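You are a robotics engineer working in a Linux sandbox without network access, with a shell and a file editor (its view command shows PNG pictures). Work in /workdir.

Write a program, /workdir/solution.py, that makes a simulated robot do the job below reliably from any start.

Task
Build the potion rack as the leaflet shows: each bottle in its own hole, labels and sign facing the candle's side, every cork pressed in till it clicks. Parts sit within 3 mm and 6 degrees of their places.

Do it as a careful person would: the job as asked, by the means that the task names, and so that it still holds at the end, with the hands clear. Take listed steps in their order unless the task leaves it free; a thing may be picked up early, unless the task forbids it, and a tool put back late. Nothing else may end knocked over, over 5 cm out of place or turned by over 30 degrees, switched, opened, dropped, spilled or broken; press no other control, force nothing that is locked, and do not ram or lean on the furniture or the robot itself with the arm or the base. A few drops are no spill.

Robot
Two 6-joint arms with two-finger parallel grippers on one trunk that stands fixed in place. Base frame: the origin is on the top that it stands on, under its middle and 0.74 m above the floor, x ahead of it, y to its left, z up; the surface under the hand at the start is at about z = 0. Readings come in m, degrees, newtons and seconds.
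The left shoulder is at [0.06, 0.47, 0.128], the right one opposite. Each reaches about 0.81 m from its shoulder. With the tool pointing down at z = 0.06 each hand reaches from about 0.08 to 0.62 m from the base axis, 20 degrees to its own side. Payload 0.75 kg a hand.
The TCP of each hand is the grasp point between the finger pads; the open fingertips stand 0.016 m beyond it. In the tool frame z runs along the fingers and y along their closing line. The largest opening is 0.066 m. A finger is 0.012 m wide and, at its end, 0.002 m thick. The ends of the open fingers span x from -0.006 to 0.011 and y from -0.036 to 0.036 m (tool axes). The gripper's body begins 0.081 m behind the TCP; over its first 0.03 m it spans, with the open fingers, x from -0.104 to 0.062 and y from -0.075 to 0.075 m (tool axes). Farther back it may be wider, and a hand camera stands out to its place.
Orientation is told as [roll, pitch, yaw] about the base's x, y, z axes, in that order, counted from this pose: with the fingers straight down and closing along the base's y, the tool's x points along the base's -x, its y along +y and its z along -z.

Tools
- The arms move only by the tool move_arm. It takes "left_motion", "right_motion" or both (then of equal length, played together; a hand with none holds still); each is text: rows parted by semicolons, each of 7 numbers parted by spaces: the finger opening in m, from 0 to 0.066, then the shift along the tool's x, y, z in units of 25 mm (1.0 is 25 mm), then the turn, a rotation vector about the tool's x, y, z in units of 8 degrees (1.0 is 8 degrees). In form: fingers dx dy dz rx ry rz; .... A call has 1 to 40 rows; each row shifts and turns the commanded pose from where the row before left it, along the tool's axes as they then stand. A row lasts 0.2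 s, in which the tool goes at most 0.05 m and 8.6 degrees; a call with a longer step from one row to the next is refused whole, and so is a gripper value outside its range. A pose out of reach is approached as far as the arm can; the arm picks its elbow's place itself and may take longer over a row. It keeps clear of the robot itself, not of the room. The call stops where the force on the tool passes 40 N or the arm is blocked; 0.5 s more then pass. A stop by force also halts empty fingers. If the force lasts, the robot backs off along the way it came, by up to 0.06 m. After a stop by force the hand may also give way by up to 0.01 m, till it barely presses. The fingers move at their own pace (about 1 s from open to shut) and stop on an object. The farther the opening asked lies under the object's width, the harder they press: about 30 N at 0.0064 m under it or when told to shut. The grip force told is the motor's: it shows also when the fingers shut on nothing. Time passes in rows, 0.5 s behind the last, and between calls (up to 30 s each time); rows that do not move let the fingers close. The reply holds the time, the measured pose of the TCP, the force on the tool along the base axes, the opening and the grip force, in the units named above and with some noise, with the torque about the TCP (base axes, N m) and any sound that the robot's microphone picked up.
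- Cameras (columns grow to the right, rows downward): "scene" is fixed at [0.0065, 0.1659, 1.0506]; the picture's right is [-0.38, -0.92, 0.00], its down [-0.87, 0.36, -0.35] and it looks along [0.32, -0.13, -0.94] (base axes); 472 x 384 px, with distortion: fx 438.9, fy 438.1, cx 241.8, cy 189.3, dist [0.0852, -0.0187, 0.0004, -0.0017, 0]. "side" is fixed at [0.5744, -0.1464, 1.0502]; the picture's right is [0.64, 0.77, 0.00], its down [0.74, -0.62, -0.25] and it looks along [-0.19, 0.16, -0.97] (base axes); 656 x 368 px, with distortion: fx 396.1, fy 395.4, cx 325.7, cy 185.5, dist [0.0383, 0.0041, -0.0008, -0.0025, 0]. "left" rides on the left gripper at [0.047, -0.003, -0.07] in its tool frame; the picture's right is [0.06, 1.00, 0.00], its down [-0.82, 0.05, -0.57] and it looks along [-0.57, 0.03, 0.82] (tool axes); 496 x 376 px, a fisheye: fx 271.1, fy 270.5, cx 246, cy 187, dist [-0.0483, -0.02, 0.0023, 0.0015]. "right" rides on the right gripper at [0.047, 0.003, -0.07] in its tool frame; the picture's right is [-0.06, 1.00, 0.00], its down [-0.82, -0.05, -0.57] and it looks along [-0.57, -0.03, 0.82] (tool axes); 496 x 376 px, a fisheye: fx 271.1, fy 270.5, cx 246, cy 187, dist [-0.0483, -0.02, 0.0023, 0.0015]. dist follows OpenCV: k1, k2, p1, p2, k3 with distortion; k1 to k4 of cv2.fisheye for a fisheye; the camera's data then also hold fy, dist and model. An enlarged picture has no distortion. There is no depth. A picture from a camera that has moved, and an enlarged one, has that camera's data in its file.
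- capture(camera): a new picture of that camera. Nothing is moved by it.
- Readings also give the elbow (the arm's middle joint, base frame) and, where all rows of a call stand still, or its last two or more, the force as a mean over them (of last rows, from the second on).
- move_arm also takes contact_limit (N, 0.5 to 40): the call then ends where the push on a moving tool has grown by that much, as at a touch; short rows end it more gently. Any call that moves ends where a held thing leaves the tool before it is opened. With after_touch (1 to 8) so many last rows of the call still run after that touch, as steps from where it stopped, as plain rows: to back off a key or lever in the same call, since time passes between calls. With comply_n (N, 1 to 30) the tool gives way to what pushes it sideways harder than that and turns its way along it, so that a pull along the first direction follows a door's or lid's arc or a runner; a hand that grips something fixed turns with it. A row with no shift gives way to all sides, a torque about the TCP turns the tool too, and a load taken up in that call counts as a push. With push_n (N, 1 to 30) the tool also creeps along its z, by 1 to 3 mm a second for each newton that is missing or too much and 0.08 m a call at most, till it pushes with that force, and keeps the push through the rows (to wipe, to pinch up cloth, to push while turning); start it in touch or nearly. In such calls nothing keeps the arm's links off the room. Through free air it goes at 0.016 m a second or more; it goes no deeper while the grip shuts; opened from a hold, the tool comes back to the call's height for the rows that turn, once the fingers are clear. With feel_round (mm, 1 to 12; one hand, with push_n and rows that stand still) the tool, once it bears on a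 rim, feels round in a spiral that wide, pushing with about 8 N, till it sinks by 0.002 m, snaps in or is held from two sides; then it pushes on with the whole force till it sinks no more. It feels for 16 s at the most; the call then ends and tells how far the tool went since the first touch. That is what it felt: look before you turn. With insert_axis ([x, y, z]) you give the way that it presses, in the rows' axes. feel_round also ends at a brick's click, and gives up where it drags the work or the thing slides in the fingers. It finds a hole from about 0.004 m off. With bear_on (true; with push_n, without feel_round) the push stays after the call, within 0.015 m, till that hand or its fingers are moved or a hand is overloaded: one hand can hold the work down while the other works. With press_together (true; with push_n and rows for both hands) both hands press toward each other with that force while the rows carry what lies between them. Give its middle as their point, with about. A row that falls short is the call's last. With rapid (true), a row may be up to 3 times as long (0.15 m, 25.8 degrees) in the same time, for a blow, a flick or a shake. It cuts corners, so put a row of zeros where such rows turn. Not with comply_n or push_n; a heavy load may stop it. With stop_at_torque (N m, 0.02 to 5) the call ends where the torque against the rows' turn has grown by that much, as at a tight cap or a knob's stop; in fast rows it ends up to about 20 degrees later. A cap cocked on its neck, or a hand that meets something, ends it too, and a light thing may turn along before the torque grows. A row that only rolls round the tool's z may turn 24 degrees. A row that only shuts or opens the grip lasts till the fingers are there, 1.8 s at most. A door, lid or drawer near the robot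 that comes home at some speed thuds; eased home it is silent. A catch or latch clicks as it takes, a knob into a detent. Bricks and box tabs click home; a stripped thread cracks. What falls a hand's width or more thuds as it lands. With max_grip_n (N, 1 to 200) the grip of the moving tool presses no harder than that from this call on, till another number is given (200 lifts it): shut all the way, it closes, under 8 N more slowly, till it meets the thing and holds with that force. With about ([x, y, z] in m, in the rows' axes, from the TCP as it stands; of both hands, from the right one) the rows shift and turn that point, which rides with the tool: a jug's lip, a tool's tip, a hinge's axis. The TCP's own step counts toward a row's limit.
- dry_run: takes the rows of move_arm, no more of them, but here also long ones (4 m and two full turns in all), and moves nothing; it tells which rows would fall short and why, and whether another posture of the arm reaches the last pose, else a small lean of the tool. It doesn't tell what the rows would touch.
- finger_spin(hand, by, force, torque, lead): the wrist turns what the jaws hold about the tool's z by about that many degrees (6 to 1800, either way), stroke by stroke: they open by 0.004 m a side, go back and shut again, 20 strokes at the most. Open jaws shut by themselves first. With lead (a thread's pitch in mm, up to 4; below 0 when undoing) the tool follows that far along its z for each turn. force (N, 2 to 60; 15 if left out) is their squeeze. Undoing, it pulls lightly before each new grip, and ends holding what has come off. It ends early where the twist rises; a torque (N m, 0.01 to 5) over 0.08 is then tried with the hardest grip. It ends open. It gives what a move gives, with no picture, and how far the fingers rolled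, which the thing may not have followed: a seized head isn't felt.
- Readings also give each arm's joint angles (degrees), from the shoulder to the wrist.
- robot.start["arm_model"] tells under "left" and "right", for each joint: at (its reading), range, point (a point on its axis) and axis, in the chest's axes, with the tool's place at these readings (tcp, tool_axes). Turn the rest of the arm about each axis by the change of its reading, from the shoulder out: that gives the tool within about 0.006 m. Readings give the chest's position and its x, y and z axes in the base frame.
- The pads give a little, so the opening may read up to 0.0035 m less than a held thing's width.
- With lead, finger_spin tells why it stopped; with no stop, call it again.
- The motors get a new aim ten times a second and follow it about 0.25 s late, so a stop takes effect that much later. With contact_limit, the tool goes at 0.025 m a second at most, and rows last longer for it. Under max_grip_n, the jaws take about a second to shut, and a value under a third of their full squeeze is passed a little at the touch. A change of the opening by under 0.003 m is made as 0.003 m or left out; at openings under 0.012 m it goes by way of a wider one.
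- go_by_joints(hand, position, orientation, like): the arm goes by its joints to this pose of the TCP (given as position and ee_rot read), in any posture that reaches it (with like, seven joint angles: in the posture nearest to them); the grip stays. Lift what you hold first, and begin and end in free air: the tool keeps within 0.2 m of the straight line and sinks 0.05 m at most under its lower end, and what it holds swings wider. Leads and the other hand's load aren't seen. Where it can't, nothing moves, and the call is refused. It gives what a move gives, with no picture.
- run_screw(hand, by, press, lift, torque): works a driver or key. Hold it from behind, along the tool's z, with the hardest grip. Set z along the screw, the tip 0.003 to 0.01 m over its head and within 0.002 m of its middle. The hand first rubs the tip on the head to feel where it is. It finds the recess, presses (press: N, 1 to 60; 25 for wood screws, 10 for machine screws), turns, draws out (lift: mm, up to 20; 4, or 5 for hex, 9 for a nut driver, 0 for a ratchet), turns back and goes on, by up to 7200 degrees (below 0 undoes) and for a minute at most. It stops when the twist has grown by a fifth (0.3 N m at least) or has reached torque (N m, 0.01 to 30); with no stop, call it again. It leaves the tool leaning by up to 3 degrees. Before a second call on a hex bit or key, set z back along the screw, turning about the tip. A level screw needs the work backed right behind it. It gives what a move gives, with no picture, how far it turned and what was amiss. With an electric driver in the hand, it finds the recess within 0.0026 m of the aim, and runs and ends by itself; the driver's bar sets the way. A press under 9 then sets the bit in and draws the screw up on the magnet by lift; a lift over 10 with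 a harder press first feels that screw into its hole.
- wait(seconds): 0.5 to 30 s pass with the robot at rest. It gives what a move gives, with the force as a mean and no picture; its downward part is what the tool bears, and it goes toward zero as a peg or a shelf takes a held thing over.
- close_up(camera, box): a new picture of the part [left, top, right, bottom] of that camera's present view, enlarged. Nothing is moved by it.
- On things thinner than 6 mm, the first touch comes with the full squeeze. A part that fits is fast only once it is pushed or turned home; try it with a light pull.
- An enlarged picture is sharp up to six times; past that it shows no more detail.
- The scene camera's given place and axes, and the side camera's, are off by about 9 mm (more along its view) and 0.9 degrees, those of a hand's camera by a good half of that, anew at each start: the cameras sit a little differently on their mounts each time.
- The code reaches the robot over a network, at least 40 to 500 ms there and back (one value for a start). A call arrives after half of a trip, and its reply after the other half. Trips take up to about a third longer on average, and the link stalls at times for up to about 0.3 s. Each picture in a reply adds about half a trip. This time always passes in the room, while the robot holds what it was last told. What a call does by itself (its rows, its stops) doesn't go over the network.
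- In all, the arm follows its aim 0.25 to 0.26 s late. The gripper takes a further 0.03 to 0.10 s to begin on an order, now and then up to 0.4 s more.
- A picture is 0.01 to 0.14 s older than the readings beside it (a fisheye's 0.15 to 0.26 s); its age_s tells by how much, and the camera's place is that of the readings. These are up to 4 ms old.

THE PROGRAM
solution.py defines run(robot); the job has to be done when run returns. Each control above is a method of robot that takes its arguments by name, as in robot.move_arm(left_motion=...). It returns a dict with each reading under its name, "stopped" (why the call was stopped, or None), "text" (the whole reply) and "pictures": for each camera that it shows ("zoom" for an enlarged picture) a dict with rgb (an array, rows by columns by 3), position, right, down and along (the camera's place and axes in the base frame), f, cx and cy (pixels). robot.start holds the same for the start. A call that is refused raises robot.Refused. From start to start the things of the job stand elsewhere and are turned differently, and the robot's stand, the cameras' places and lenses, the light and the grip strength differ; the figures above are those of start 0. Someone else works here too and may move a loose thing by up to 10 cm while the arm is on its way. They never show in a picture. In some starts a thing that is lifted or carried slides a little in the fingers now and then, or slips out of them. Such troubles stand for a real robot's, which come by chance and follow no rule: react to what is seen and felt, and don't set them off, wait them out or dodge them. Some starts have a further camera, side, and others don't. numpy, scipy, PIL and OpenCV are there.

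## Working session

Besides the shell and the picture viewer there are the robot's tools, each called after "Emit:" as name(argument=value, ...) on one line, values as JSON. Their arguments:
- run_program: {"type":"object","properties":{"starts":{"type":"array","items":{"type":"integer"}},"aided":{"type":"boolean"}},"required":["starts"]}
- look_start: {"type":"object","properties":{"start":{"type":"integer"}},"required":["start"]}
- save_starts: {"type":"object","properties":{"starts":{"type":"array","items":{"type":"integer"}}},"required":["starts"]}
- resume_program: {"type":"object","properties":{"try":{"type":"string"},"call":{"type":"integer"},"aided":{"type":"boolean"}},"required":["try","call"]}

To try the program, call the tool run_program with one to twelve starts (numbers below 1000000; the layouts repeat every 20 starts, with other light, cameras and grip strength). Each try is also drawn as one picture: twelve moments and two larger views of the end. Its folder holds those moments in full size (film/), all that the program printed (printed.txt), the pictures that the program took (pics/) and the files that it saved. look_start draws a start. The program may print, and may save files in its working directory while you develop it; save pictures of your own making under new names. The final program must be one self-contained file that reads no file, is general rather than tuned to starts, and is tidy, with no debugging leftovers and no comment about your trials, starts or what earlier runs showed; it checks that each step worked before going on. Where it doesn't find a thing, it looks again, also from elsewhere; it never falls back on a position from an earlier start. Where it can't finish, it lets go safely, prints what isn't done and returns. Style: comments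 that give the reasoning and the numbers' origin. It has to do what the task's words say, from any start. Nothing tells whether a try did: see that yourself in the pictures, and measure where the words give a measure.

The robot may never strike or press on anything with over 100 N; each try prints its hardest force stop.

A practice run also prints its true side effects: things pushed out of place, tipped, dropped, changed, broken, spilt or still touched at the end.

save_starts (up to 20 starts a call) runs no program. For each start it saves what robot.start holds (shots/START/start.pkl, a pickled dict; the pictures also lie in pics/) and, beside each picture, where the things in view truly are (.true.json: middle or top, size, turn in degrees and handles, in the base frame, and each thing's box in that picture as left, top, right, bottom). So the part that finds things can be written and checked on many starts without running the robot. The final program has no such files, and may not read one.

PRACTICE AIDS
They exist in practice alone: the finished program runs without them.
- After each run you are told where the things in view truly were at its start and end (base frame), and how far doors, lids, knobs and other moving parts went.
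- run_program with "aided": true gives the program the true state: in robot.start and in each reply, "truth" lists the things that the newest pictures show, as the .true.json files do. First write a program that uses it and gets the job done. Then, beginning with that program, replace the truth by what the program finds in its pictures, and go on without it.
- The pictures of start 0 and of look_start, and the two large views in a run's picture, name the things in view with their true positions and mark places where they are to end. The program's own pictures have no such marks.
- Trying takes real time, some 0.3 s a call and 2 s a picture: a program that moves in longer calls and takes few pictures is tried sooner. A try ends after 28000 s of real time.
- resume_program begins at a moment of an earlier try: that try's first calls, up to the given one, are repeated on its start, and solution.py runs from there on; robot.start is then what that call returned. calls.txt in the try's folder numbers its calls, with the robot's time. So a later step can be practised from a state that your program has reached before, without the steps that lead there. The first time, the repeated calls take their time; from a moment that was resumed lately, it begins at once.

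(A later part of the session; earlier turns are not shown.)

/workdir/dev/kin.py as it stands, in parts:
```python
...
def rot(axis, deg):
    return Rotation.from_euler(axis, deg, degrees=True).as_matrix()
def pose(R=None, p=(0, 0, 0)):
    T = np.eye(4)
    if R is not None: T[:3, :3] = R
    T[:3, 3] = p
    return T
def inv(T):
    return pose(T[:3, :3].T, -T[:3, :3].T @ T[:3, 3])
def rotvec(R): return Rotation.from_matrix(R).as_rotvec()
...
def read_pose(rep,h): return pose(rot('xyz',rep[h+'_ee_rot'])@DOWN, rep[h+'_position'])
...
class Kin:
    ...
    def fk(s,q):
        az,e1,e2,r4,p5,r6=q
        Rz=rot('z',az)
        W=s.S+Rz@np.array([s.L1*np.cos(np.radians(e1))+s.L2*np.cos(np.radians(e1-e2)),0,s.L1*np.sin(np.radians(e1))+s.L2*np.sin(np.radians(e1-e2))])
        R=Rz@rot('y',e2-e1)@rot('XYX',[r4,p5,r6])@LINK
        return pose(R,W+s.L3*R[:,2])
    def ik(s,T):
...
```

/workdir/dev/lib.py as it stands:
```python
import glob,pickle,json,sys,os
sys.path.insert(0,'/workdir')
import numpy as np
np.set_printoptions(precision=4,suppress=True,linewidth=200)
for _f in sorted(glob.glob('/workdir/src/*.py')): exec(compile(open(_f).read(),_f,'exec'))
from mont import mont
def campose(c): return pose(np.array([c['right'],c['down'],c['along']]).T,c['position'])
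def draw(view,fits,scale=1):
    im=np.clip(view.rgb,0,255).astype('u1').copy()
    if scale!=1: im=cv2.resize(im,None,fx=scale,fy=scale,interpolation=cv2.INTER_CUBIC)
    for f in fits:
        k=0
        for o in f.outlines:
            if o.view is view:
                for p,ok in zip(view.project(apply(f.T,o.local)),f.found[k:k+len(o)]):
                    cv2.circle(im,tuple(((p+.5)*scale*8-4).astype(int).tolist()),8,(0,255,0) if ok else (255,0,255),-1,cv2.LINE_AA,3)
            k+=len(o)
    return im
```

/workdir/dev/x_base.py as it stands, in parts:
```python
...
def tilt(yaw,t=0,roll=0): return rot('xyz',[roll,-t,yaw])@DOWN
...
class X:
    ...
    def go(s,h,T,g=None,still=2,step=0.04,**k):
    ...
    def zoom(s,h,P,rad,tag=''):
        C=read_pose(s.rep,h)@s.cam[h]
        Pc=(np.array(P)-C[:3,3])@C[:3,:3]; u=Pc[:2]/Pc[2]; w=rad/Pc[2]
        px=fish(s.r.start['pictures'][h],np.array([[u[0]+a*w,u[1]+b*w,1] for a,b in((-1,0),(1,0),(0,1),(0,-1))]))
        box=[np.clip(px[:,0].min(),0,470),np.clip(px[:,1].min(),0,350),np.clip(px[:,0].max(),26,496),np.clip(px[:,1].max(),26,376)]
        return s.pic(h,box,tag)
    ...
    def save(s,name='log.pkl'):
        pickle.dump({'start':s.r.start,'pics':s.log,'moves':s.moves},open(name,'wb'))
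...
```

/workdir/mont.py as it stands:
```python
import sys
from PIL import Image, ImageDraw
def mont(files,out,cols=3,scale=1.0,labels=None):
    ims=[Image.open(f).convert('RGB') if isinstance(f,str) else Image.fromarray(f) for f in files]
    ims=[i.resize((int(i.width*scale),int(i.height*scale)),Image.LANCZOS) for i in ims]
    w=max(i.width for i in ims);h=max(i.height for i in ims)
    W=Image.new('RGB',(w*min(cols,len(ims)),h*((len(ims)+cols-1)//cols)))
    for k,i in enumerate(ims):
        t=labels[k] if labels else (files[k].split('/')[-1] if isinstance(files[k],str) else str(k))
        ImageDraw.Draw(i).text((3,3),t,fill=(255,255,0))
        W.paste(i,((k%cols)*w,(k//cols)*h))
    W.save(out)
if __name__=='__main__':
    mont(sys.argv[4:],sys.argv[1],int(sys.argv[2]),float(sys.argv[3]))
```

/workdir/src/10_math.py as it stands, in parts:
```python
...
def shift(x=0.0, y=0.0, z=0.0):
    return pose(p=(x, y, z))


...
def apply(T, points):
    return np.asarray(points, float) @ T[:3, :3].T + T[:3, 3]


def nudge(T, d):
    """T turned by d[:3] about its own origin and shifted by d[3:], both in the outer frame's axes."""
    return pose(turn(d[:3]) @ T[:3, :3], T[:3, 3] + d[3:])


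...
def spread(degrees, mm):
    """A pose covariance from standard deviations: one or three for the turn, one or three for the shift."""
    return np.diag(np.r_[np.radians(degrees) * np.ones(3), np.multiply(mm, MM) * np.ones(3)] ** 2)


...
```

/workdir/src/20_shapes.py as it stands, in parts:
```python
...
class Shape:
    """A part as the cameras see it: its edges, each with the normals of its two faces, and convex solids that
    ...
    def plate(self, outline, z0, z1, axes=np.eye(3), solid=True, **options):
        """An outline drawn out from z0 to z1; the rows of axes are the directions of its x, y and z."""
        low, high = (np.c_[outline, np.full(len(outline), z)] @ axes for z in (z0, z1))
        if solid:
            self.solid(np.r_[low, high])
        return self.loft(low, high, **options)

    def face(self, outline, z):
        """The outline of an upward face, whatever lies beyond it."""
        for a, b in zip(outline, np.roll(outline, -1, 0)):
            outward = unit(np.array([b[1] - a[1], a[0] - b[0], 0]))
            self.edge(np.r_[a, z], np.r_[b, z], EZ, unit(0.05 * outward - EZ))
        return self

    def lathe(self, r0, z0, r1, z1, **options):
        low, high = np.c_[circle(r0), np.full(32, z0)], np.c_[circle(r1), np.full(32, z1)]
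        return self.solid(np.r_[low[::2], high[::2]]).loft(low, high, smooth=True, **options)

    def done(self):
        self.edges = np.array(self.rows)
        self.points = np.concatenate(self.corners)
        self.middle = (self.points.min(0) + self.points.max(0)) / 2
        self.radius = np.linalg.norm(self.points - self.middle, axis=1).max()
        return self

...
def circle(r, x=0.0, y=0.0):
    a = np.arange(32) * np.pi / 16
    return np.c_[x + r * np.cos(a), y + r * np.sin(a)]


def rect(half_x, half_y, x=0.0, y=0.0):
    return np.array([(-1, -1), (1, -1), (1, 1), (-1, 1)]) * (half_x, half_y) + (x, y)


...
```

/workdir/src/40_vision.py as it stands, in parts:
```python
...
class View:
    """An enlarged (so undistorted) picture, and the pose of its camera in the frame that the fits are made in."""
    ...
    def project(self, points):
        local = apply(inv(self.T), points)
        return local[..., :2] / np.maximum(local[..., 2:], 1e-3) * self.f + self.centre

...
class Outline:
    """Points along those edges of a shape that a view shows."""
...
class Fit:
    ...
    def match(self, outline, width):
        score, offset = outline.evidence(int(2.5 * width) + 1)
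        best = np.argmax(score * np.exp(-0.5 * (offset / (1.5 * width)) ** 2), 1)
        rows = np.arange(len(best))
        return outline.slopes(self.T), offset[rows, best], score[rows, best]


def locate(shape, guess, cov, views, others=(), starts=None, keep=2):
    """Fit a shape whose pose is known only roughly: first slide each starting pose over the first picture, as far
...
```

View /workdir/pics/m.png

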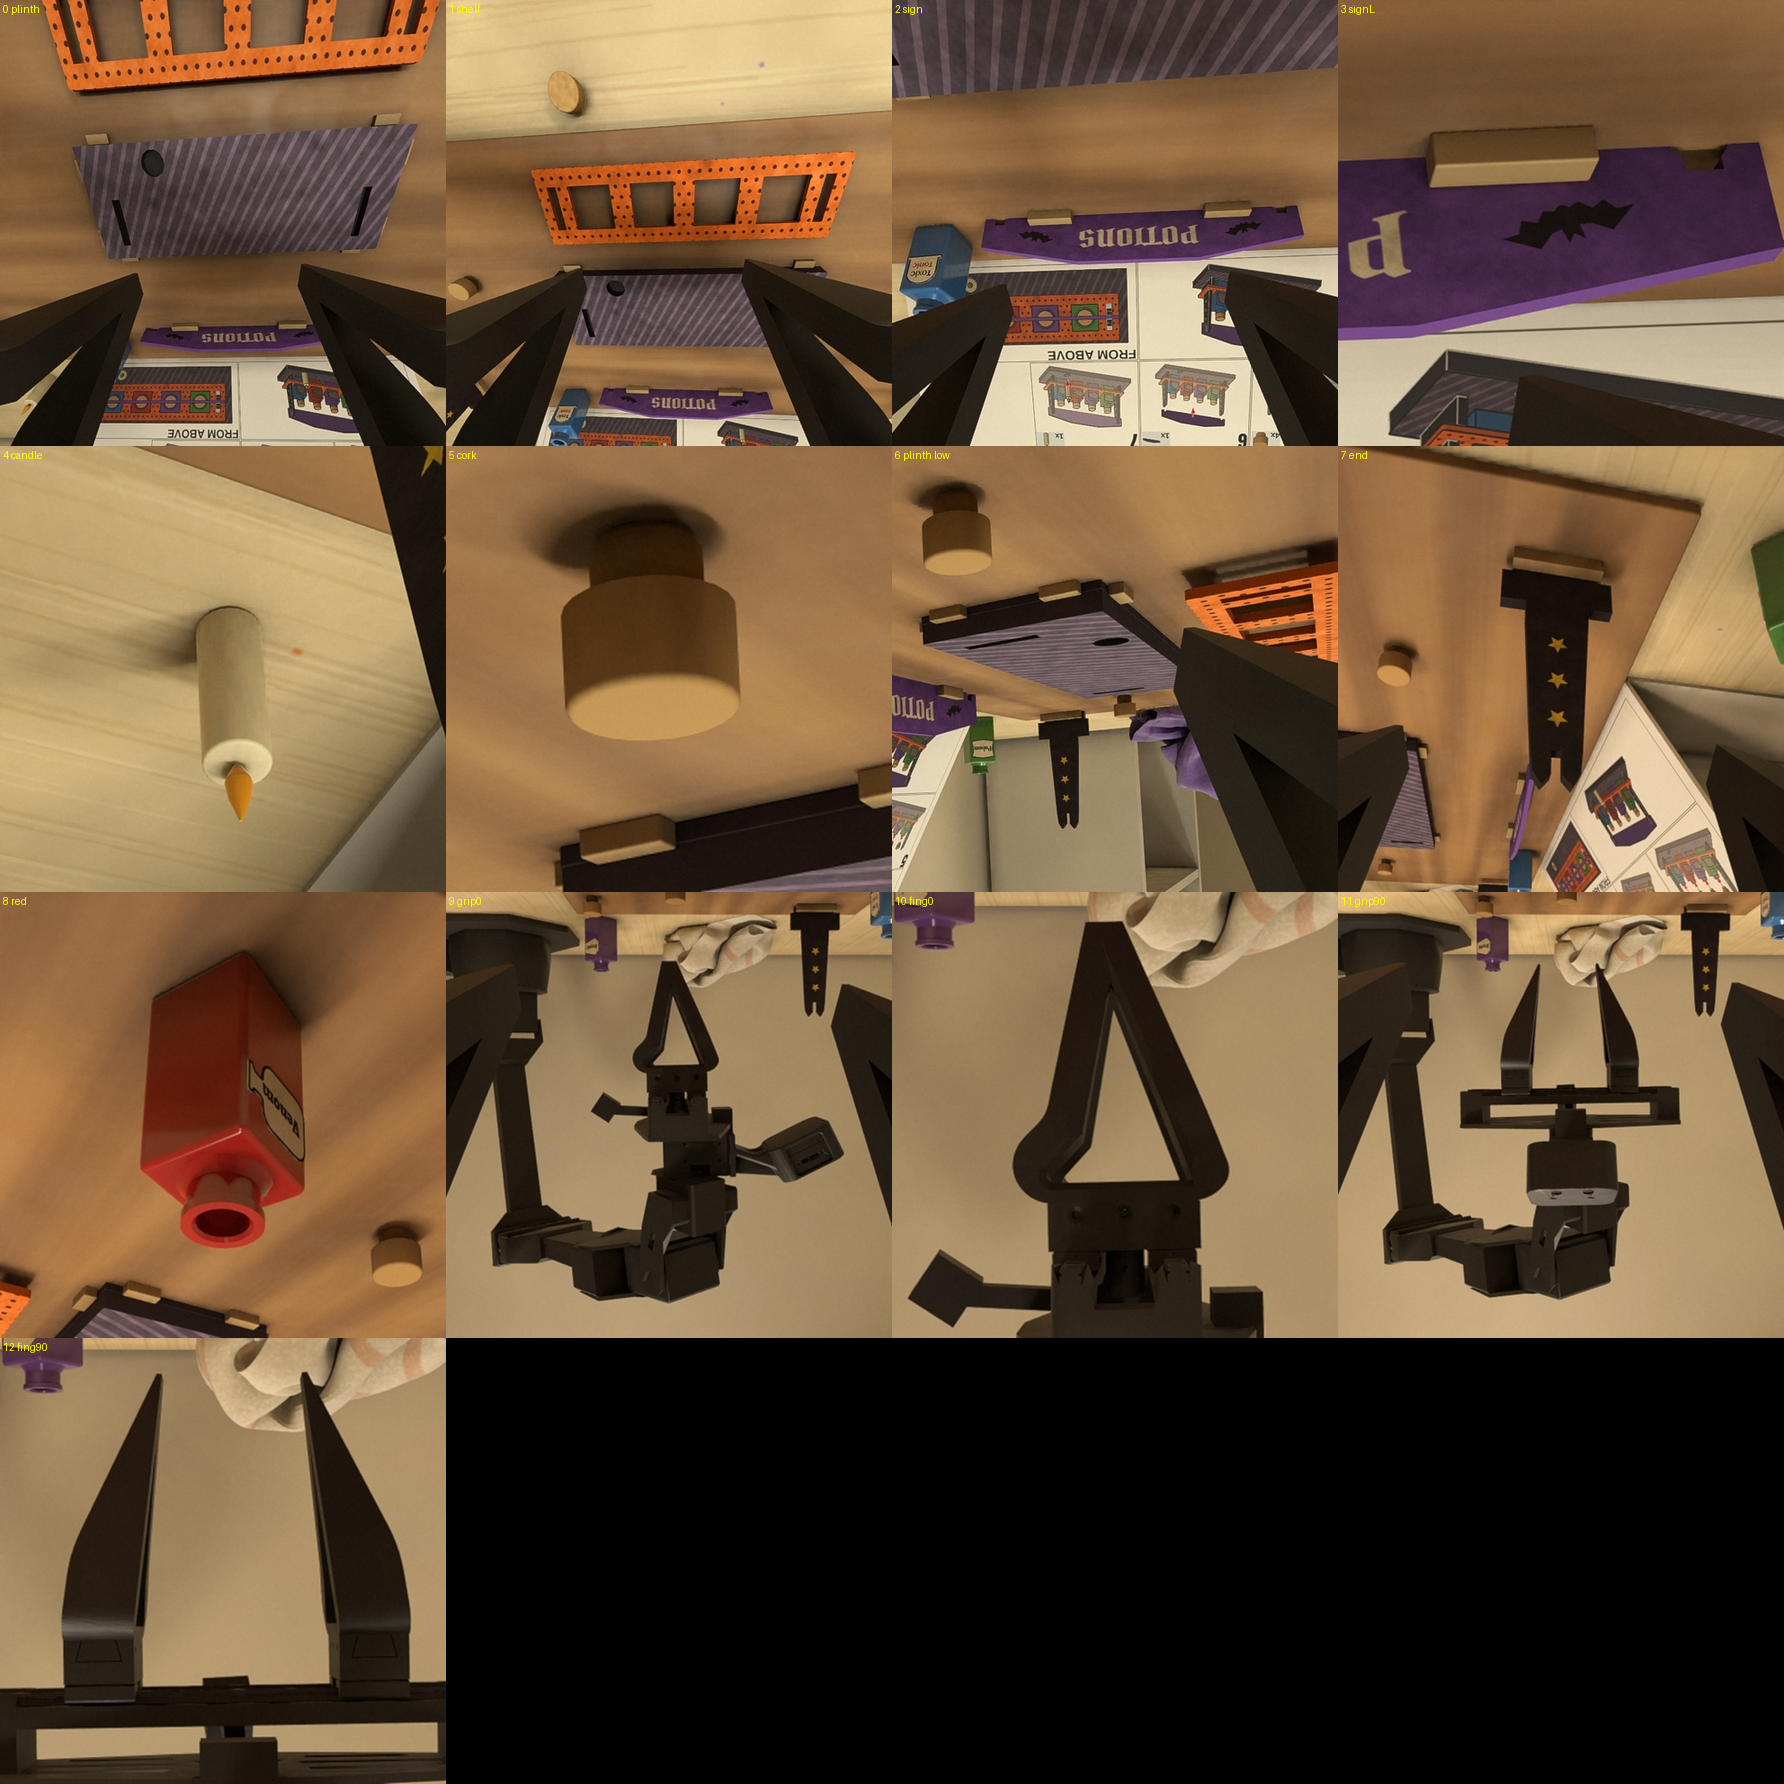

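```bash
cd /workdir && cat dev/kin.py dev/x_base.py > solution.py && cat >> solution.py <<'E'
def main(x):
    h='right'; k=x.k[h]; R=[]
    def rec(tag):
        r=x.rep; R.append((tag,k.ik(x.cmd[h]),k.ik(read_pose(r,h)),r[h+'_contact_force'],r[h+'_wrist_torque'],r[h+'_joint angles'],r['clock'],r['stopped']))
    def goq(q,tag,still=1,**kw):
        x.go(h,k.fk(q),still=still,**kw); rec(tag)
    print({a:x.rep[a] for a in x.rep if 'right' in a})
    x.go('left',pose(tilt(0),[0.25,0.3,0.22]))
    T=pose(tilt(0),[0.33,-0.11,0.10])
    x.rep=x.r.go_by_joints(hand=h,position=[0.33,-0.11,0.10],orientation=[0,0,0]); x.cmd[h]=T; rec('gbj'); print(x.rep['text'])
    q=k.ik(T); goq(q,'still',still=3)
    for j,(amp,st) in enumerate([(0.6,0.05),(1.8,0.1),(1.0,0.06),(0.8,0.06),(0.8,0.06),(0.8,0.1)]):
        for a in list(np.arange(st,amp,st))+list(np.arange(amp,-amp,-st))+[0]:
            goq(q+np.eye(6)[j]*a,'ramp%d'%j,still=0)
    x.go(h,pose(tilt(0),[0.335,-0.05,0.08]),g=0.0,still=6)
    for z in (0.05,0.04,0.03,0.02,0.01,0,-0.01):
        x.go(h,pose(tilt(0),[0.335,-0.05,z])); rec('press')
    x.zoom(h,[0.335,-0.05,0.02],0.08,'press')
    q=k.ik(x.cmd[h])
    for j,a in ((0,1.0),(2,1.0),(3,2.0),(4,2.0),(5,3.0)):
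        for s in (1,0,-1,0): goq(q+np.eye(6)[j]*a*s,'push%d'%j)
    x.go(h,pose(tilt(0),[0.335,-0.05,0.1]))
    pickle.dump(R,open('R.pkl','wb'))
E
cat > dev/meas.py <<'E'
from lib import *
def measure(build,p,sd,views,T,names,cov=spread(3,10),widths=(8,6,4,3,2,1.5,1,1),rimonly=False):
    p=np.array(p,float); p0=p.copy(); T0=T
    f=locate(build(p),T,cov,views); T=f.T; n=len(p)
    for wd in widths:
        sh=build(p); A=np.zeros((6+n,6+n)); g=np.zeros(6+n); F=Fit.__new__(Fit); F.T=T; F.outlines=[]; F.found=[]
        for v in views:
            o=Outline(v,sh,T,count=500); J,off,w=F.match(o,wd); Jp=[]
            for k in range(n):
                E=build(p+np.eye(n)[k]*.01).edges[o.index]; Jp.append(((v.project(apply(T,E[:,:3]+o.t[:,None]*(E[:,3:6]-E[:,:3])))-o.pixels)*o.normal).sum(1)/.01)
            J=np.c_[J,np.array(Jp).T]; ww=w/(1+(off/wd)**2)*(o.rim if rimonly else 1); A+=J.T@(J*ww[:,None]); g+=J.T@(ww*off)
            F.outlines.append(o); F.found+=list((w>.2)&(abs(off)<1.5))
        Pi=np.linalg.inv(cov); A[:6,:6]+=Pi; g[:6]-=Pi@gap(T,T0); A[6:,6:]+=np.diag(1/np.array(sd)**2); g[6:]-=(p-p0)/np.array(sd)**2
        d=np.linalg.solve(A,g); T=nudge(T,d[:6]); p=p+d[6:]
    s=np.sqrt(np.diag(np.linalg.inv(A)))[6:]
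    print(' '.join('%s=%.2f(%.2f)'%a for a in zip(names.split(),p,s)),'found %.2f'%np.mean(F.found),'dT',np.degrees(gap(T,T0)[:3]).round(1),(gap(T,T0)[3:]*1000).round(1))
    return p,T,[draw(v,[F]) for v in views]
E
cat > dev/m1.py <<'E'
from meas import *
L=pickle.load(open('runs/006_start0/log.pkl','rb'))['pics']
V=lambda i:View(L[i],campose(L[i]))
def bottle(p):
    w,H,rn,rl,zl,rb,top=p; s=Shape(); s.plate(rect(w,w),0,H); s.lathe(rn,H,rn,zl,rims=(True,False)); s.lathe(rl,zl,rl,top); s.face(circle(rb)[::-1],top); return s.done()
def cork(p):
    rp,zp,rh,top=p; return Shape().lathe(rp,0,rp,zp,rims=(True,False)).lathe(rh,zp,rh,top).done()
def candle(p):
    r,H,rf,zf,top,r0=p; return Shape().lathe(r,0,r,H).lathe(r0,H,rf,zf,rims=(False,False)).lathe(rf,zf,0.4,top,rims=(False,False)).done()
ims=[]
ims+=measure(bottle,[15,54,8,9,63,6,66],[.01,3,1,1,2,1,.01],[V(8)],pose(rot('z',153),[.264,.26,.008]),'w H rn rl zl rb top')[2]
ims+=measure(cork,[6,8,9.5,19],[1,2,.01,.2],[V(5)],shift(.305,-.228,.008),'rp zp rh top',spread([2,2,.01],10))[2]
ims+=measure(candle,[8,46,2.7,51,60,1],[.01,3,1,2,.3,1],[V(4)],shift(.563,-.291,0),'r H rf zf top r0',spread([2,2,.01],10))[2]
mont(ims,'pics/m.png',3,1)
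E
python dev/m1.py
```

```text
w=15.00(0.01) H=52.60(0.06) rn=7.87(0.10) rl=9.42(0.07) zl=64.34(0.10) rb=7.14(0.11) top=66.00(0.01) found 0.72 dT [ 2.2  3.3 -0.2] [  1.4  -6.7 -10.2]
rp=6.22(0.02) zp=7.61(0.03) rh=9.50(0.01) top=18.18(0.04) found 0.86 dT [-0.3 -0.7  0. ] [-0.9 -6.9 -0.9]
r=8.00(0.01) H=49.49(1.04) rf=1.69(0.43) zf=50.46(1.94) top=60.00(0.30) r0=1.00(1.00) found 0.36 dT [ 0.4 -1.2  0. ] [  7.    5.  -11.8]
```

Emit:
run_program(starts=[0], aided=true)

```text
start 0: the program ran to its end; ended at 243 s after 280 calls; force stops 3, the hardest at 50 N; side effects: none; picture: runs/008_start0/film.png
truly, at the start (base frame, m): rack end middle [0.46, 0.275, 0.069], turned -90.0 degrees; rack end middle [0.46, -0.305, 0.069], turned -90.0 degrees; holed shelf middle [0.237, -0.015, 0.018], turned -90.0 degrees; potion bottle middle [0.574, 0.299, 0.033], turned -45.0 degrees; potion bottle middle [0.211, -0.394, 0.033], turned -139.0 degrees; potion bottle middle [0.264, 0.26, 0.041], turned 153.0 degrees; potion bottle middle [0.486, -0.163, 0.041], turned -86.0 degrees; potions sign middle [0.47, -0.015, 0.027], turned -90.0 degrees; resin candle middle [0.563, -0.291, 0.03], turned 22.0 degrees; cork stopper middle [0.171, -0.088, 0.01], turned 13.0 degrees; cork stopper middle [0.219, -0.275, 0.018], turned 14.0 degrees; cork stopper middle [0.374, 0.2, 0.018], turned 121.0 degrees; cork stopper middle [0.305, -0.228, 0.018], turned 58.0 degrees; potion rack plinth middle [0.335, -0.015, 0.015], turned -90.0 degrees; potion project board middle [0.355, -0.015, 0.008], turned -90.0 degrees; potion leaflet middle [0.616, -0.015, 0.133], turned -90.0 degrees
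truly, at the end (base frame, m): rack end middle [0.46, 0.275, 0.069], turned -90.0 degrees; rack end middle [0.46, -0.305, 0.069], turned -90.0 degrees; holed shelf middle [0.237, -0.015, 0.018], turned -90.0 degrees; potion bottle middle [0.574, 0.299, 0.033], turned -45.0 degrees; potion bottle middle [0.211, -0.394, 0.033], turned -139.0 degrees; potion bottle middle [0.264, 0.26, 0.041], turned 153.0 degrees; potion bottle middle [0.486, -0.163, 0.041], turned -86.0 degrees; potions sign middle [0.47, -0.015, 0.027], turned -90.0 degrees; resin candle middle [0.563, -0.291, 0.03], turned 22.0 degrees; cork stopper middle [0.171, -0.088, 0.01], turned 13.0 degrees; cork stopper middle [0.219, -0.275, 0.018], turned 14.0 degrees; cork stopper middle [0.374, 0.2, 0.018], turned 121.0 degrees; cork stopper middle [0.305, -0.228, 0.018], turned 58.0 degrees; potion rack plinth middle [0.335, -0.014, 0.015], turned -90.0 degrees; potion project board middle [0.355, -0.015, 0.008], turned -90.0 degrees; potion leaflet middle [0.616, -0.015, 0.133], turned -90.0 degrees
0.0 None
261 right q [56. 45. 66.  0. 66. 57.] lag [-0.44 -0.06 -0.1  -0.3   0.09  0.08] err mm [-4.   2.6  0.1] F [-1.3, 0.3, 2.3] 0.0 None
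262 right q [57. 45. 66.  0. 66. 57.] lag [ 0.49 -0.09 -0.16  0.12  0.27  0.05] err mm [ 4.  -2.4 -0. ] F [2.9, 2.5, 3.9] 0.0003 None
263 right q [57. 45. 67.  0. 66. 57.] lag [ 0.46 -0.21  0.61  0.15  0.51  0.01] err mm [6.8 2.  5. ] F [7.9, 7.9, 7.7] 0.0 None
264 right q [57. 45. 66.  0. 66. 57.] lag [ 0.15 -0.25 -0.14  0.12  0.09  0.01] err mm [ 1.4 -1.   1.5] F [-2.6, -5.0, -0.2] 0.0 None
265 right q [57. 45. 65.  0. 66. 57.] lag [-0.05 -0.22 -0.21  0.14 -0.1  -0.17] err mm [-0.6 -0.9  0.9] F [-2.6, -5.0, -1.2] 0.0 None
266 right q [57. 45. 66.  0. 66. 57.] lag [-0.08 -0.22  0.16  0.1   0.03 -0.21] err mm [0.4 1.3 2.8] F [1.8, 2.9, 1.0] 0.0 None
267 right q [57. 45. 66.  2. 66. 57.] lag [-0.05 -0.22  0.03  0.31  0.15 -0.03] err mm [1.  0.6 2.1] F [2.2, 3.6, 1.4] 0.0 None
268 right q [57. 45. 66.  0. 66. 57.] lag [-0.05 -0.19  0.02 -0.39  0.15  0.1 ] err mm [-0.9  1.7  1.8] F [0.0, -0.5, 0.8] 0.0 None
269 right q [57. 45. 66. -2. 66. 57.] lag [-0.06 -0.16  0.09 -0.04 -0.1   0.01] err mm [-0.4  0.7  1.8] F [0.2, 0.4, 1.2] 0.0 None
270 right q [57. 45. 66.  0. 66. 57.] lag [-0.05 -0.22 -0.1   0.2   0.12  0.08] err mm [0.3 0.1 1.5] F [-0.3, 0.6, 1.6] 0.0 None
271 right q [57. 45. 66.  0. 68. 57.] lag [-0.06 -0.16  0.04  0.02  0.14  0.11] err mm [0.1 1.  1.6] F [-0.6, -2.6, 0.2] 0.0 None
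272 right q [57. 45. 66.  0. 66. 57.] lag [-0.07 -0.13  0.1   0.08 -0.17  0.1 ] err mm [-0.2  0.3  1.6] F [0.2, -0.6, 0.7] 0.0 None
273 right q [57. 45. 66.  0. 64. 57.] lag [-0.05 -0.19 -0.03  0.05 -0.44  0.18] err mm [-1.  -1.   1.4] F [-3.6, -4.3, -0.6] 0.0 None
274 right q [57. 45. 66.  0. 66. 57.] lag [-0.04 -0.16  0.03  0.02  0.31  0.17] err mm [0.6 1.4 1.6] F [0.9, 2.1, 0.1] 0.0 None
275 right q [57. 45. 66.  0. 66. 60.] lag [-0.04 -0.16 -0.08  0.06  0.23  0.34] err mm [0.2 0.6 1. ] F [-2.5, -2.6, 0.1] 0.0 None
276 right q [57. 45. 66.  0. 66. 57.] lag [-0.03 -0.14 -0.06  0.08  0.19 -0.36] err mm [0.3 0.5 1. ] F [-0.7, -2.2, 0.1] 0.0 None
277 right q [57. 45. 66.  0. 66. 54.] lag [-0.03 -0.17 -0.1   0.08  0.19 -0.75] err mm [0.2 0.3 1. ] F [-0.9, -2.4, -0.5] 0.0 None
278 right q [57. 45. 66.  0. 66. 57.] lag [-0.04 -0.16 -0.08  0.1   0.12  0.43] err mm [0.1 0.2 1. ] F [-0.9, -3.3, 0.0] 0.0 None
279 right q [57. 47. 58.  0. 80. 57.] lag [-0.05  1.32 -0.84  0.1   0.55  0.03] err mm [ -1.6  -2.2 -15.8] F [0.0, -0.1, -2.9] 0.0 None
```

View /workdir/pics/m.png

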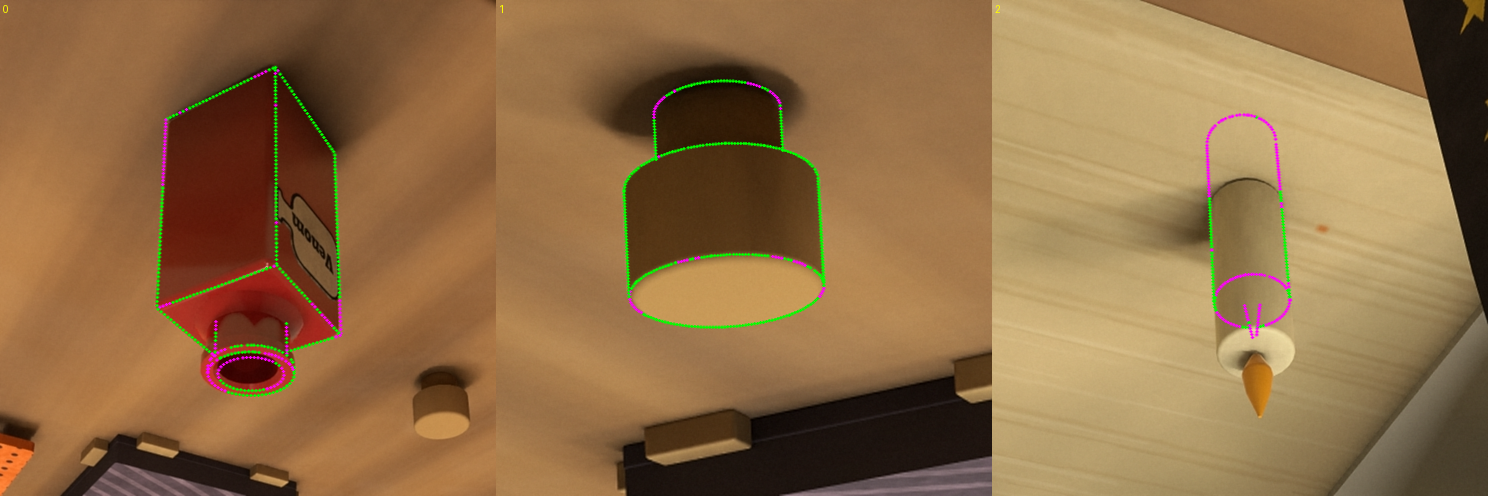

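```bash
cd /workdir && head -c 1500 runs/008_start0/printed.txt; echo; sed -n '/^25[0-9] /p;/^260 /p' runs/008_start0/printed.txt; python - <<'E'
import pickle,numpy as np
np.set_printoptions(precision=2,suppress=True,linewidth=220)
R=pickle.load(open('runs/008_start0/R.pkl','rb'))
q0=R[1][1]
import PIL.Image,PIL.ImageDraw
im=PIL.Image.new('RGB',(1200,700),'white');d=PIL.ImageDraw.Draw(im)
for j in range(6):
    r=[a for a in R if a[0]=='ramp%d'%j]
    c=np.array([a[1][j]-q0[j] for a in r]); m=np.array([a[2][j]-q0[j] for a in r]); s=160/abs(c).max()
    ox,oy=200+400*(j%3),175+350*(j//3)
    d.line([ox-160,oy+160,ox+160,oy-160],fill='grey'); P=[(ox+a*s,oy-b*s) for a,b in zip(c,m)]; d.line(P,fill='blue'); d.text((ox-150,oy-150),'j%d amp %.2f'%(j,abs(c).max()),fill='black')
    for p in P: d.ellipse([p[0]-2,p[1]-2,p[0]+2,p[1]+2],fill='red')
    print(j,'others sd',np.array([a[2] for a in r]).std(0))
im.save('pics/m.png')
E
```

```text
{'right_position': [0.3244, -0.1425, 0.2208], 'right_ee_rot': [-0.6, 0.4, 0.1], 'right_contact_force': [0.8, 0.7, 0.7], 'right_wrist_torque': [0.01, 0.04, -0.04], 'right_opening': 0.066, 'right_gripper_force': 0.1, 'right_joint angles': [51.1, 12.7, 0.0, 74.9, 0.0, 93.2, 51.0], 'right_elbow': [0.1378, -0.3739, 0.4081]}
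1 left q [-42.  98. 101.   0.  88. -42.] lag [ 0.06  0.9   0.41  0.12  0.06 -0.05] err mm [ 1.9 -2.6 -1.9] F [3.7, -3.5, 2.7] 0.066 None
clock: 3.2
left_position: [0.2518, 0.2976, 0.218]
left_ee_rot: [0.2, 0.4, -0.1]
left_contact_force: [3.5, -4.3, 1.0]
left_wrist_torque: [0.01, -0.03, 0.01]
left_opening: 0.066
left_gripper_force: 0.1
left_joint angles: [41.9, -18.8, 0.0, 111.4, 0.1, 87.8, 41.7]
left_elbow: [0.0299, 0.4971, 0.4309]
right_position: [0.3307, -0.1116, 0.0997]
right_ee_rot: [-0.4, 0.1, 0.0]
right_contact_force: [0.5, 0.4, 3.2]
right_wrist_torque: [-0.09, 0.07, 0.0]
right_opening: 0.066
right_gripper_force: 0.1
right_joint angles: [53.0, 21.0, 0.0, 85.9, -0.1, 73.5, 52.9]
right_elbow: [0.158, -0.3399, 0.3869]
chest position: [-0.0, -0.0001, 0.1283]
chest axes: [[1.0, 0.0, 0.0], [0.0, 1.0, 0.0], [0.0, 0.0, 1.0]]
2 right q [53. 58. 75.  0. 73. 53.] lag [ 0.13  0.16 -0.07  0.17 -0.15  0.18] err mm [ 0.7 -1.7 -1.6] F [-0.9, -0.2, 1.0] 0.066 None
3 right q [53. 58. 75. -0. 73. 53.] lag [ 0.17  0.14 -0.16  0.17 -0.08  0.17] err mm [ 0.8 -2.  -1.9] F [0.4, -0.3, 1.5] 0.066 None
4 right q [53. 58. 75.  0. 73. 53.] lag [ 0.21  0.18 -0.24  0.08 -0.02  0.09] e
250 right q [57. 47. 60.  0. 76. 57.] lag [ 0.06  0.72 -0.28  0.05  0.19  0.05] err mm [-0.1 -1.5 -7.7] F [-2.9, -7.1, -1.0] 0.0 None
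251 right q [57. 45. 63.  0. 72. 57.] lag [ 0.06  0.34 -0.04 -0.    0.02  0.06] err mm [ 0.1 -0.8 -3.2] F [0.0, 0.5, 1.2] 0.0 None
252 right q [57. 44. 64.  0. 70. 57.] lag [ 0.05  0.31  0.02  0.06 -0.16  0.03] err mm [ 0.  -1.1 -2.6] F [-0.1, 0.4, 8.8] 0.0 None
253 right q [57. 43. 65.  0. 69. 57.] lag [ 0.07 -0.53  0.53 -0.03 -1.19  0.08] err mm [ 0.2 -0.7  7.2] F [-3.6, -4.5, 21.1] 0.0 None
254 right q [57. 43. 65.  0. 67. 57.] lag [ 0.07 -1.77  0.35 -0.03 -1.54  0.08] err mm [ 0.2 -0.6 17.2] F [-6.6, -9.0, 30.9] 0.0 None
255 right q [57. 42. 66.  0. 66. 57.] lag [ 0.11 -2.84  0.66 -0.11 -2.61  0.15] err mm [ 0.3 -0.6 28. ] F [-1.6, -1.7, 0.0] 0.0 stopped in row 3 (right hand): the force on the tool passed its limit at 50 N (the readings are from after the stop); the commanded pose is now the measured one
256 right q [57. 41. 66.  0. 65. 57.] lag [-0.03 -3.9   0.79  0.02 -2.53 -0.02] err mm [ 1.5  2.6 38. ] F [0.0, -0.6, 3.9] 0.0 stopped in row 3 (right hand): the force on the tool passed its limit at 47 N (the readings are from after the stop); the commanded pose is now the measured one
257 right q [57. 40. 67.  0. 63. 57.] lag [-0.02 -5.08  0.76 -0.02 -3.09  0.22] err mm [ 1.8  3.1 48.1] F [-1.1, -2.1, 5.9] 0.0007 stopped in row 4 (right hand): the force on the tool passed its limit at 46 N (the readings are from after the stop); the commanded pose is now the measured one
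259 right q [58. 45. 66.  0. 66. 57.] lag [ 0.38 -0.01  0.04  0.09  0.01  0.05] err mm [ 3.2 -1.8  0.3] F [1.9, 1.5, 1.2] 0.0 None
260 right q [57. 45. 66.  0. 66. 57.] lag [-0.41 -0.01  0.04 -0.31  0.    0.21] err mm [-3.7  2.7  0.3] F [1.5, 5.5, 4.4] 0.0 None
0 others sd [0.26 0.12 0.05 0.07 0.08 0.12]
1 others sd [0.06 0.51 0.09 0.05 0.15 0.09]
2 others sd [0.04 0.14 0.38 0.05 0.08 0.06]
3 others sd [0.04 0.07 0.09 0.35 0.09 0.07]
4 others sd [0.03 0.02 0.11 0.06 0.48 0.09]
5 others sd [0.04 0.02 0.08 0.07 0.1  0.43]
```

View /workdir/pics/m.png

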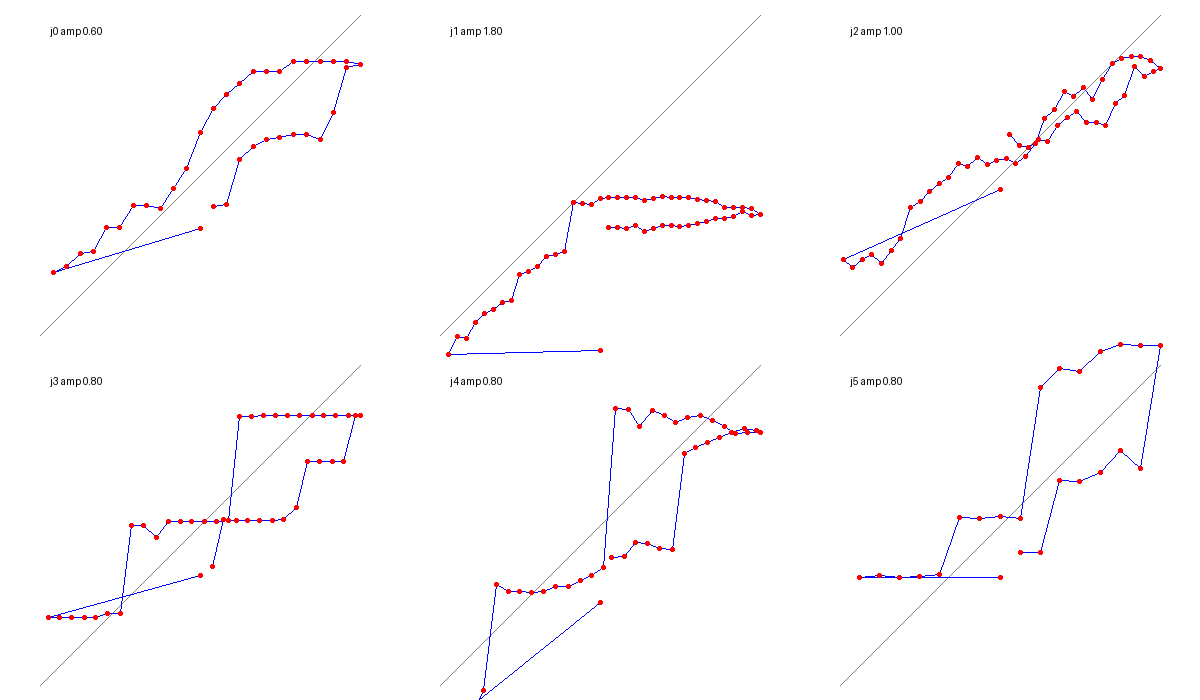

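```bash
cd /workdir && python - <<'E'
import pickle,numpy as np,sys
sys.path.insert(0,'dev')
from kin import *
np.set_printoptions(precision=2,suppress=True,linewidth=220)
R=pickle.load(open('runs/008_start0/R.pkl','rb')); st=pickle.load(open('shots/0/start.pkl','rb')); K=Kin(st,'right')
def jac(q):
    T=K.fk(q); J=[]
    for j in range(6):
        U=K.fk(q+np.eye(6)[j]*.01); J.append(np.r_[U[:3,3]-T[:3,3],rotvec(U[:3,:3]@T[:3,:3].T)]/np.radians(.01))
    return np.array(J).T
import PIL.Image,PIL.ImageDraw
im=PIL.Image.new('RGB',(1200,700),'white');d=PIL.ImageDraw.Draw(im)
tau=np.array([-jac(a[2]).T@np.r_[a[3],a[4]] for a in R]); lag=np.array([a[1]-a[2] for a in R]); tags=np.array([a[0] for a in R])
for j in range(6):
    m=tags=='ramp%d'%j
    ox,oy=200+400*(j%3),175+350*(j//3); t=np.arange(m.sum())
    k=np.polyfit(lag[m,j],tau[m,j],1); print(j,'K',k[0]*57.3,'tau range',tau[m,j].min(),tau[m,j].max(),'res',(np.polyval(k,lag[m,j])-tau[m,j]).std())
    for y,c in((lag[m,j],'blue'),(tau[m,j],'red')):
        d.line([(ox-180+360*a/len(t),oy-b/abs(y).max()*150) for a,b in zip(t,y)],fill=c)
    d.line([ox-180,oy,ox+180,oy],fill='grey')
for a,t,l in zip(R,tau,lag):
    if a[0] in('press','push2','push0') : print(a[0],l,t,a[6])
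im.save('pics/m.png')
E
```

```text
0 K 51.39886103210819 tau range -0.6705334613195847 0.4396453670814414 res 0.2148274657129732
1 K 26.166924270356574 tau range -1.2051584559400352 1.2945689075154498 res 0.40868217638976484
2 K 133.17383144147365 tau range -1.7211631211941423 1.8088731698048444 res 0.7474203457101756
3 K 14.339749693150063 tau range -0.2706073676708526 0.2192085949937303 res 0.08847431636848523
4 K 71.76256059210844 tau range -0.7339559107569137 0.7369418920128804 res 0.3485864110240705
5 K 2.1126059924309506 tau range -0.04943735197118646 0.03915240613055669 res 0.019396154538803154
press [ 0.06  0.34 -0.04 -0.    0.02  0.06] [-0.15 -0.47  0.29 -0.03 -0.09  0.01] 214.1
press [ 0.05  0.31  0.02  0.06 -0.16  0.03] [-0.2  -4.25  2.37 -0.01 -0.14  0.05] 215.3
press [ 0.07 -0.53  0.53 -0.03 -1.19  0.08] [-0.27 -9.64  3.77 -0.07 -1.58 -0.  ] 216.5
press [ 0.07 -1.77  0.35 -0.03 -1.54  0.08] [ -0.28 -13.96   4.82  -0.08  -2.69  -0.01] 217.7
press [0. 0. 0. 0. 0. 0.] [-0.2   0.33 -0.82 -0.01 -0.58  0.  ] 218.8
press [0. 0. 0. 0. 0. 0.] [ 0.16 -1.76  0.8  -0.02 -0.24  0.01] 219.9
press [0. 0. 0. 0. 0. 0.] [ 0.11 -2.77  0.99 -0.09 -0.41  0.  ] 221.2
push0 [ 0.38 -0.01  0.04  0.09  0.01  0.05] [ 0.4  -0.7   0.94  0.18  0.36  0.  ] 222.4
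push0 [-0.41 -0.01  0.04 -0.31  0.    0.21] [-0.87 -2.49  2.72 -0.43  0.91  0.  ] 223.4
push0 [-0.44 -0.06 -0.1  -0.3   0.09  0.08] [-0.64 -0.99  0.39 -0.29 -0.2   0.01] 224.4
push0 [ 0.49 -0.09 -0.16  0.12  0.27  0.05] [ 0.53 -2.12  2.08  0.14  0.59 -0.01] 225.4
push2 [ 0.46 -0.21  0.61  0.15  0.51  0.01] [ 1.14 -4.74  5.46  0.31  2.13 -0.03] 226.5
push2 [ 0.15 -0.25 -0.14  0.12  0.09  0.01] [ 0.3   0.46 -1.64  0.12 -0.99 -0.01] 227.5
push2 [-0.05 -0.22 -0.21  0.14 -0.1  -0.17] [ 0.31  0.99 -1.95  0.07 -1.04 -0.02] 228.5
push2 [-0.08 -0.22  0.16  0.1   0.03 -0.21] [-0.02 -0.69  1.22 -0.03  0.58 -0.02] 229.6
```

View /workdir/pics/m.png

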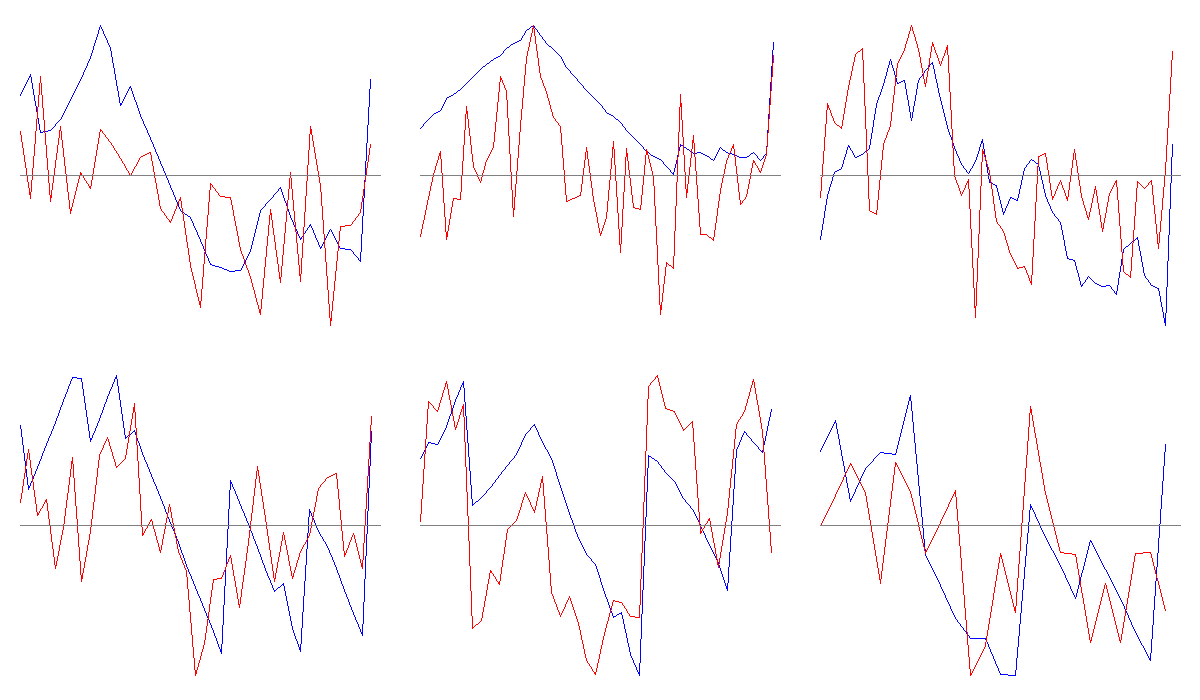

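```bash
cd /workdir && cat dev/kin.py dev/x_base.py > solution.py && cat >> solution.py <<'E'
def main(x):
    h='right'; k=x.k[h]; rng=np.random.default_rng(0)
    def play(Ts):
        A=x.cmd[h]; out=[]
        for T in Ts:
            out.append(' '.join('%.5f'%v for v in [0.066,*(A[:3,:3].T@(T[:3,3]-A[:3,3])/0.025),*(np.degrees(rotvec(A[:3,:3].T@T[:3,:3]))/8)])); A=T
        x.rep=x.r.move_arm(right_motion=';'.join(out)); x.cmd[h]=A
        if x.rep['stopped']: print(x.rep['stopped'])
        return read_pose(x.rep,h)
    x.go('left',pose(tilt(0),[0.25,0.3,0.22]))
    T0=pose(tilt(0),[0.33,-0.11,0.10])
    x.rep=x.r.go_by_joints(hand=h,position=[0.33,-0.11,0.10],orientation=[0,0,0]); x.cmd[h]=T0
    up=lambda T,z:pose(T[:3,:3],T[:3,3]+[0,0,z])
    amp=np.array([.5,1.6,.6,.7,.8,.8])
    ways={
     'cart':lambda T,q:[up(T,z) for z in(.015,.03,.03,.02,.01,0,0)],
     'cartslow':lambda T,q:[up(T,z) for z in[.015,.03,*np.linspace(.03,0,16),0]],
     'joint':lambda T,q:[k.fk(q+np.array([1,1.5,-1,1,1,1])*a) for a in(1,2,2,1.5,1,.5,0,0)],
     'jointease':lambda T,q:[k.fk(q+np.array([1,1.5,-1,1,1,1])*a) for a in(1,2,2,1.2,.7,.4,.2,.1,.05,0,0)],
     'jointfast':lambda T,q:[k.fk(q+np.array([1,1.5,-1,1,1,1])*a) for a in(1,2,2,0,0)],
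     'dither1':lambda T,q:[k.fk(q+amp*2*(-1)**i*(1-i/16)) for i in range(17)],
     'dither2':lambda T,q:[k.fk(q+amp*1.5*(-1)**(i//2)*(1-i/24)) for i in range(25)],
    }
    for name,w in ways.items():
      for jit in (0,.004):
        E=[];Q=[];C=[]
        for i in range(8):
            T=T0.copy(); T[:3,3]+=rng.normal(size=3)*jit; q=k.ik(T)
            M=play(w(T,q)); E.append((M[:3,3]-T[:3,3])*1000); Q.append(q-k.ik(M))
            if i%2==0: N=play([T]*10); C.append((N[:3,3]-M[:3,3])*1000)
        print(name,jit,'mm mean',np.mean(E,0).round(1),'sd',np.std(E,0).round(2),'lag',np.mean(Q,0).round(2),'sd',np.std(Q,0).round(2),'creep',np.sqrt(np.mean(np.square(C),0)).round(2))
E
```

```text
(no output)
```

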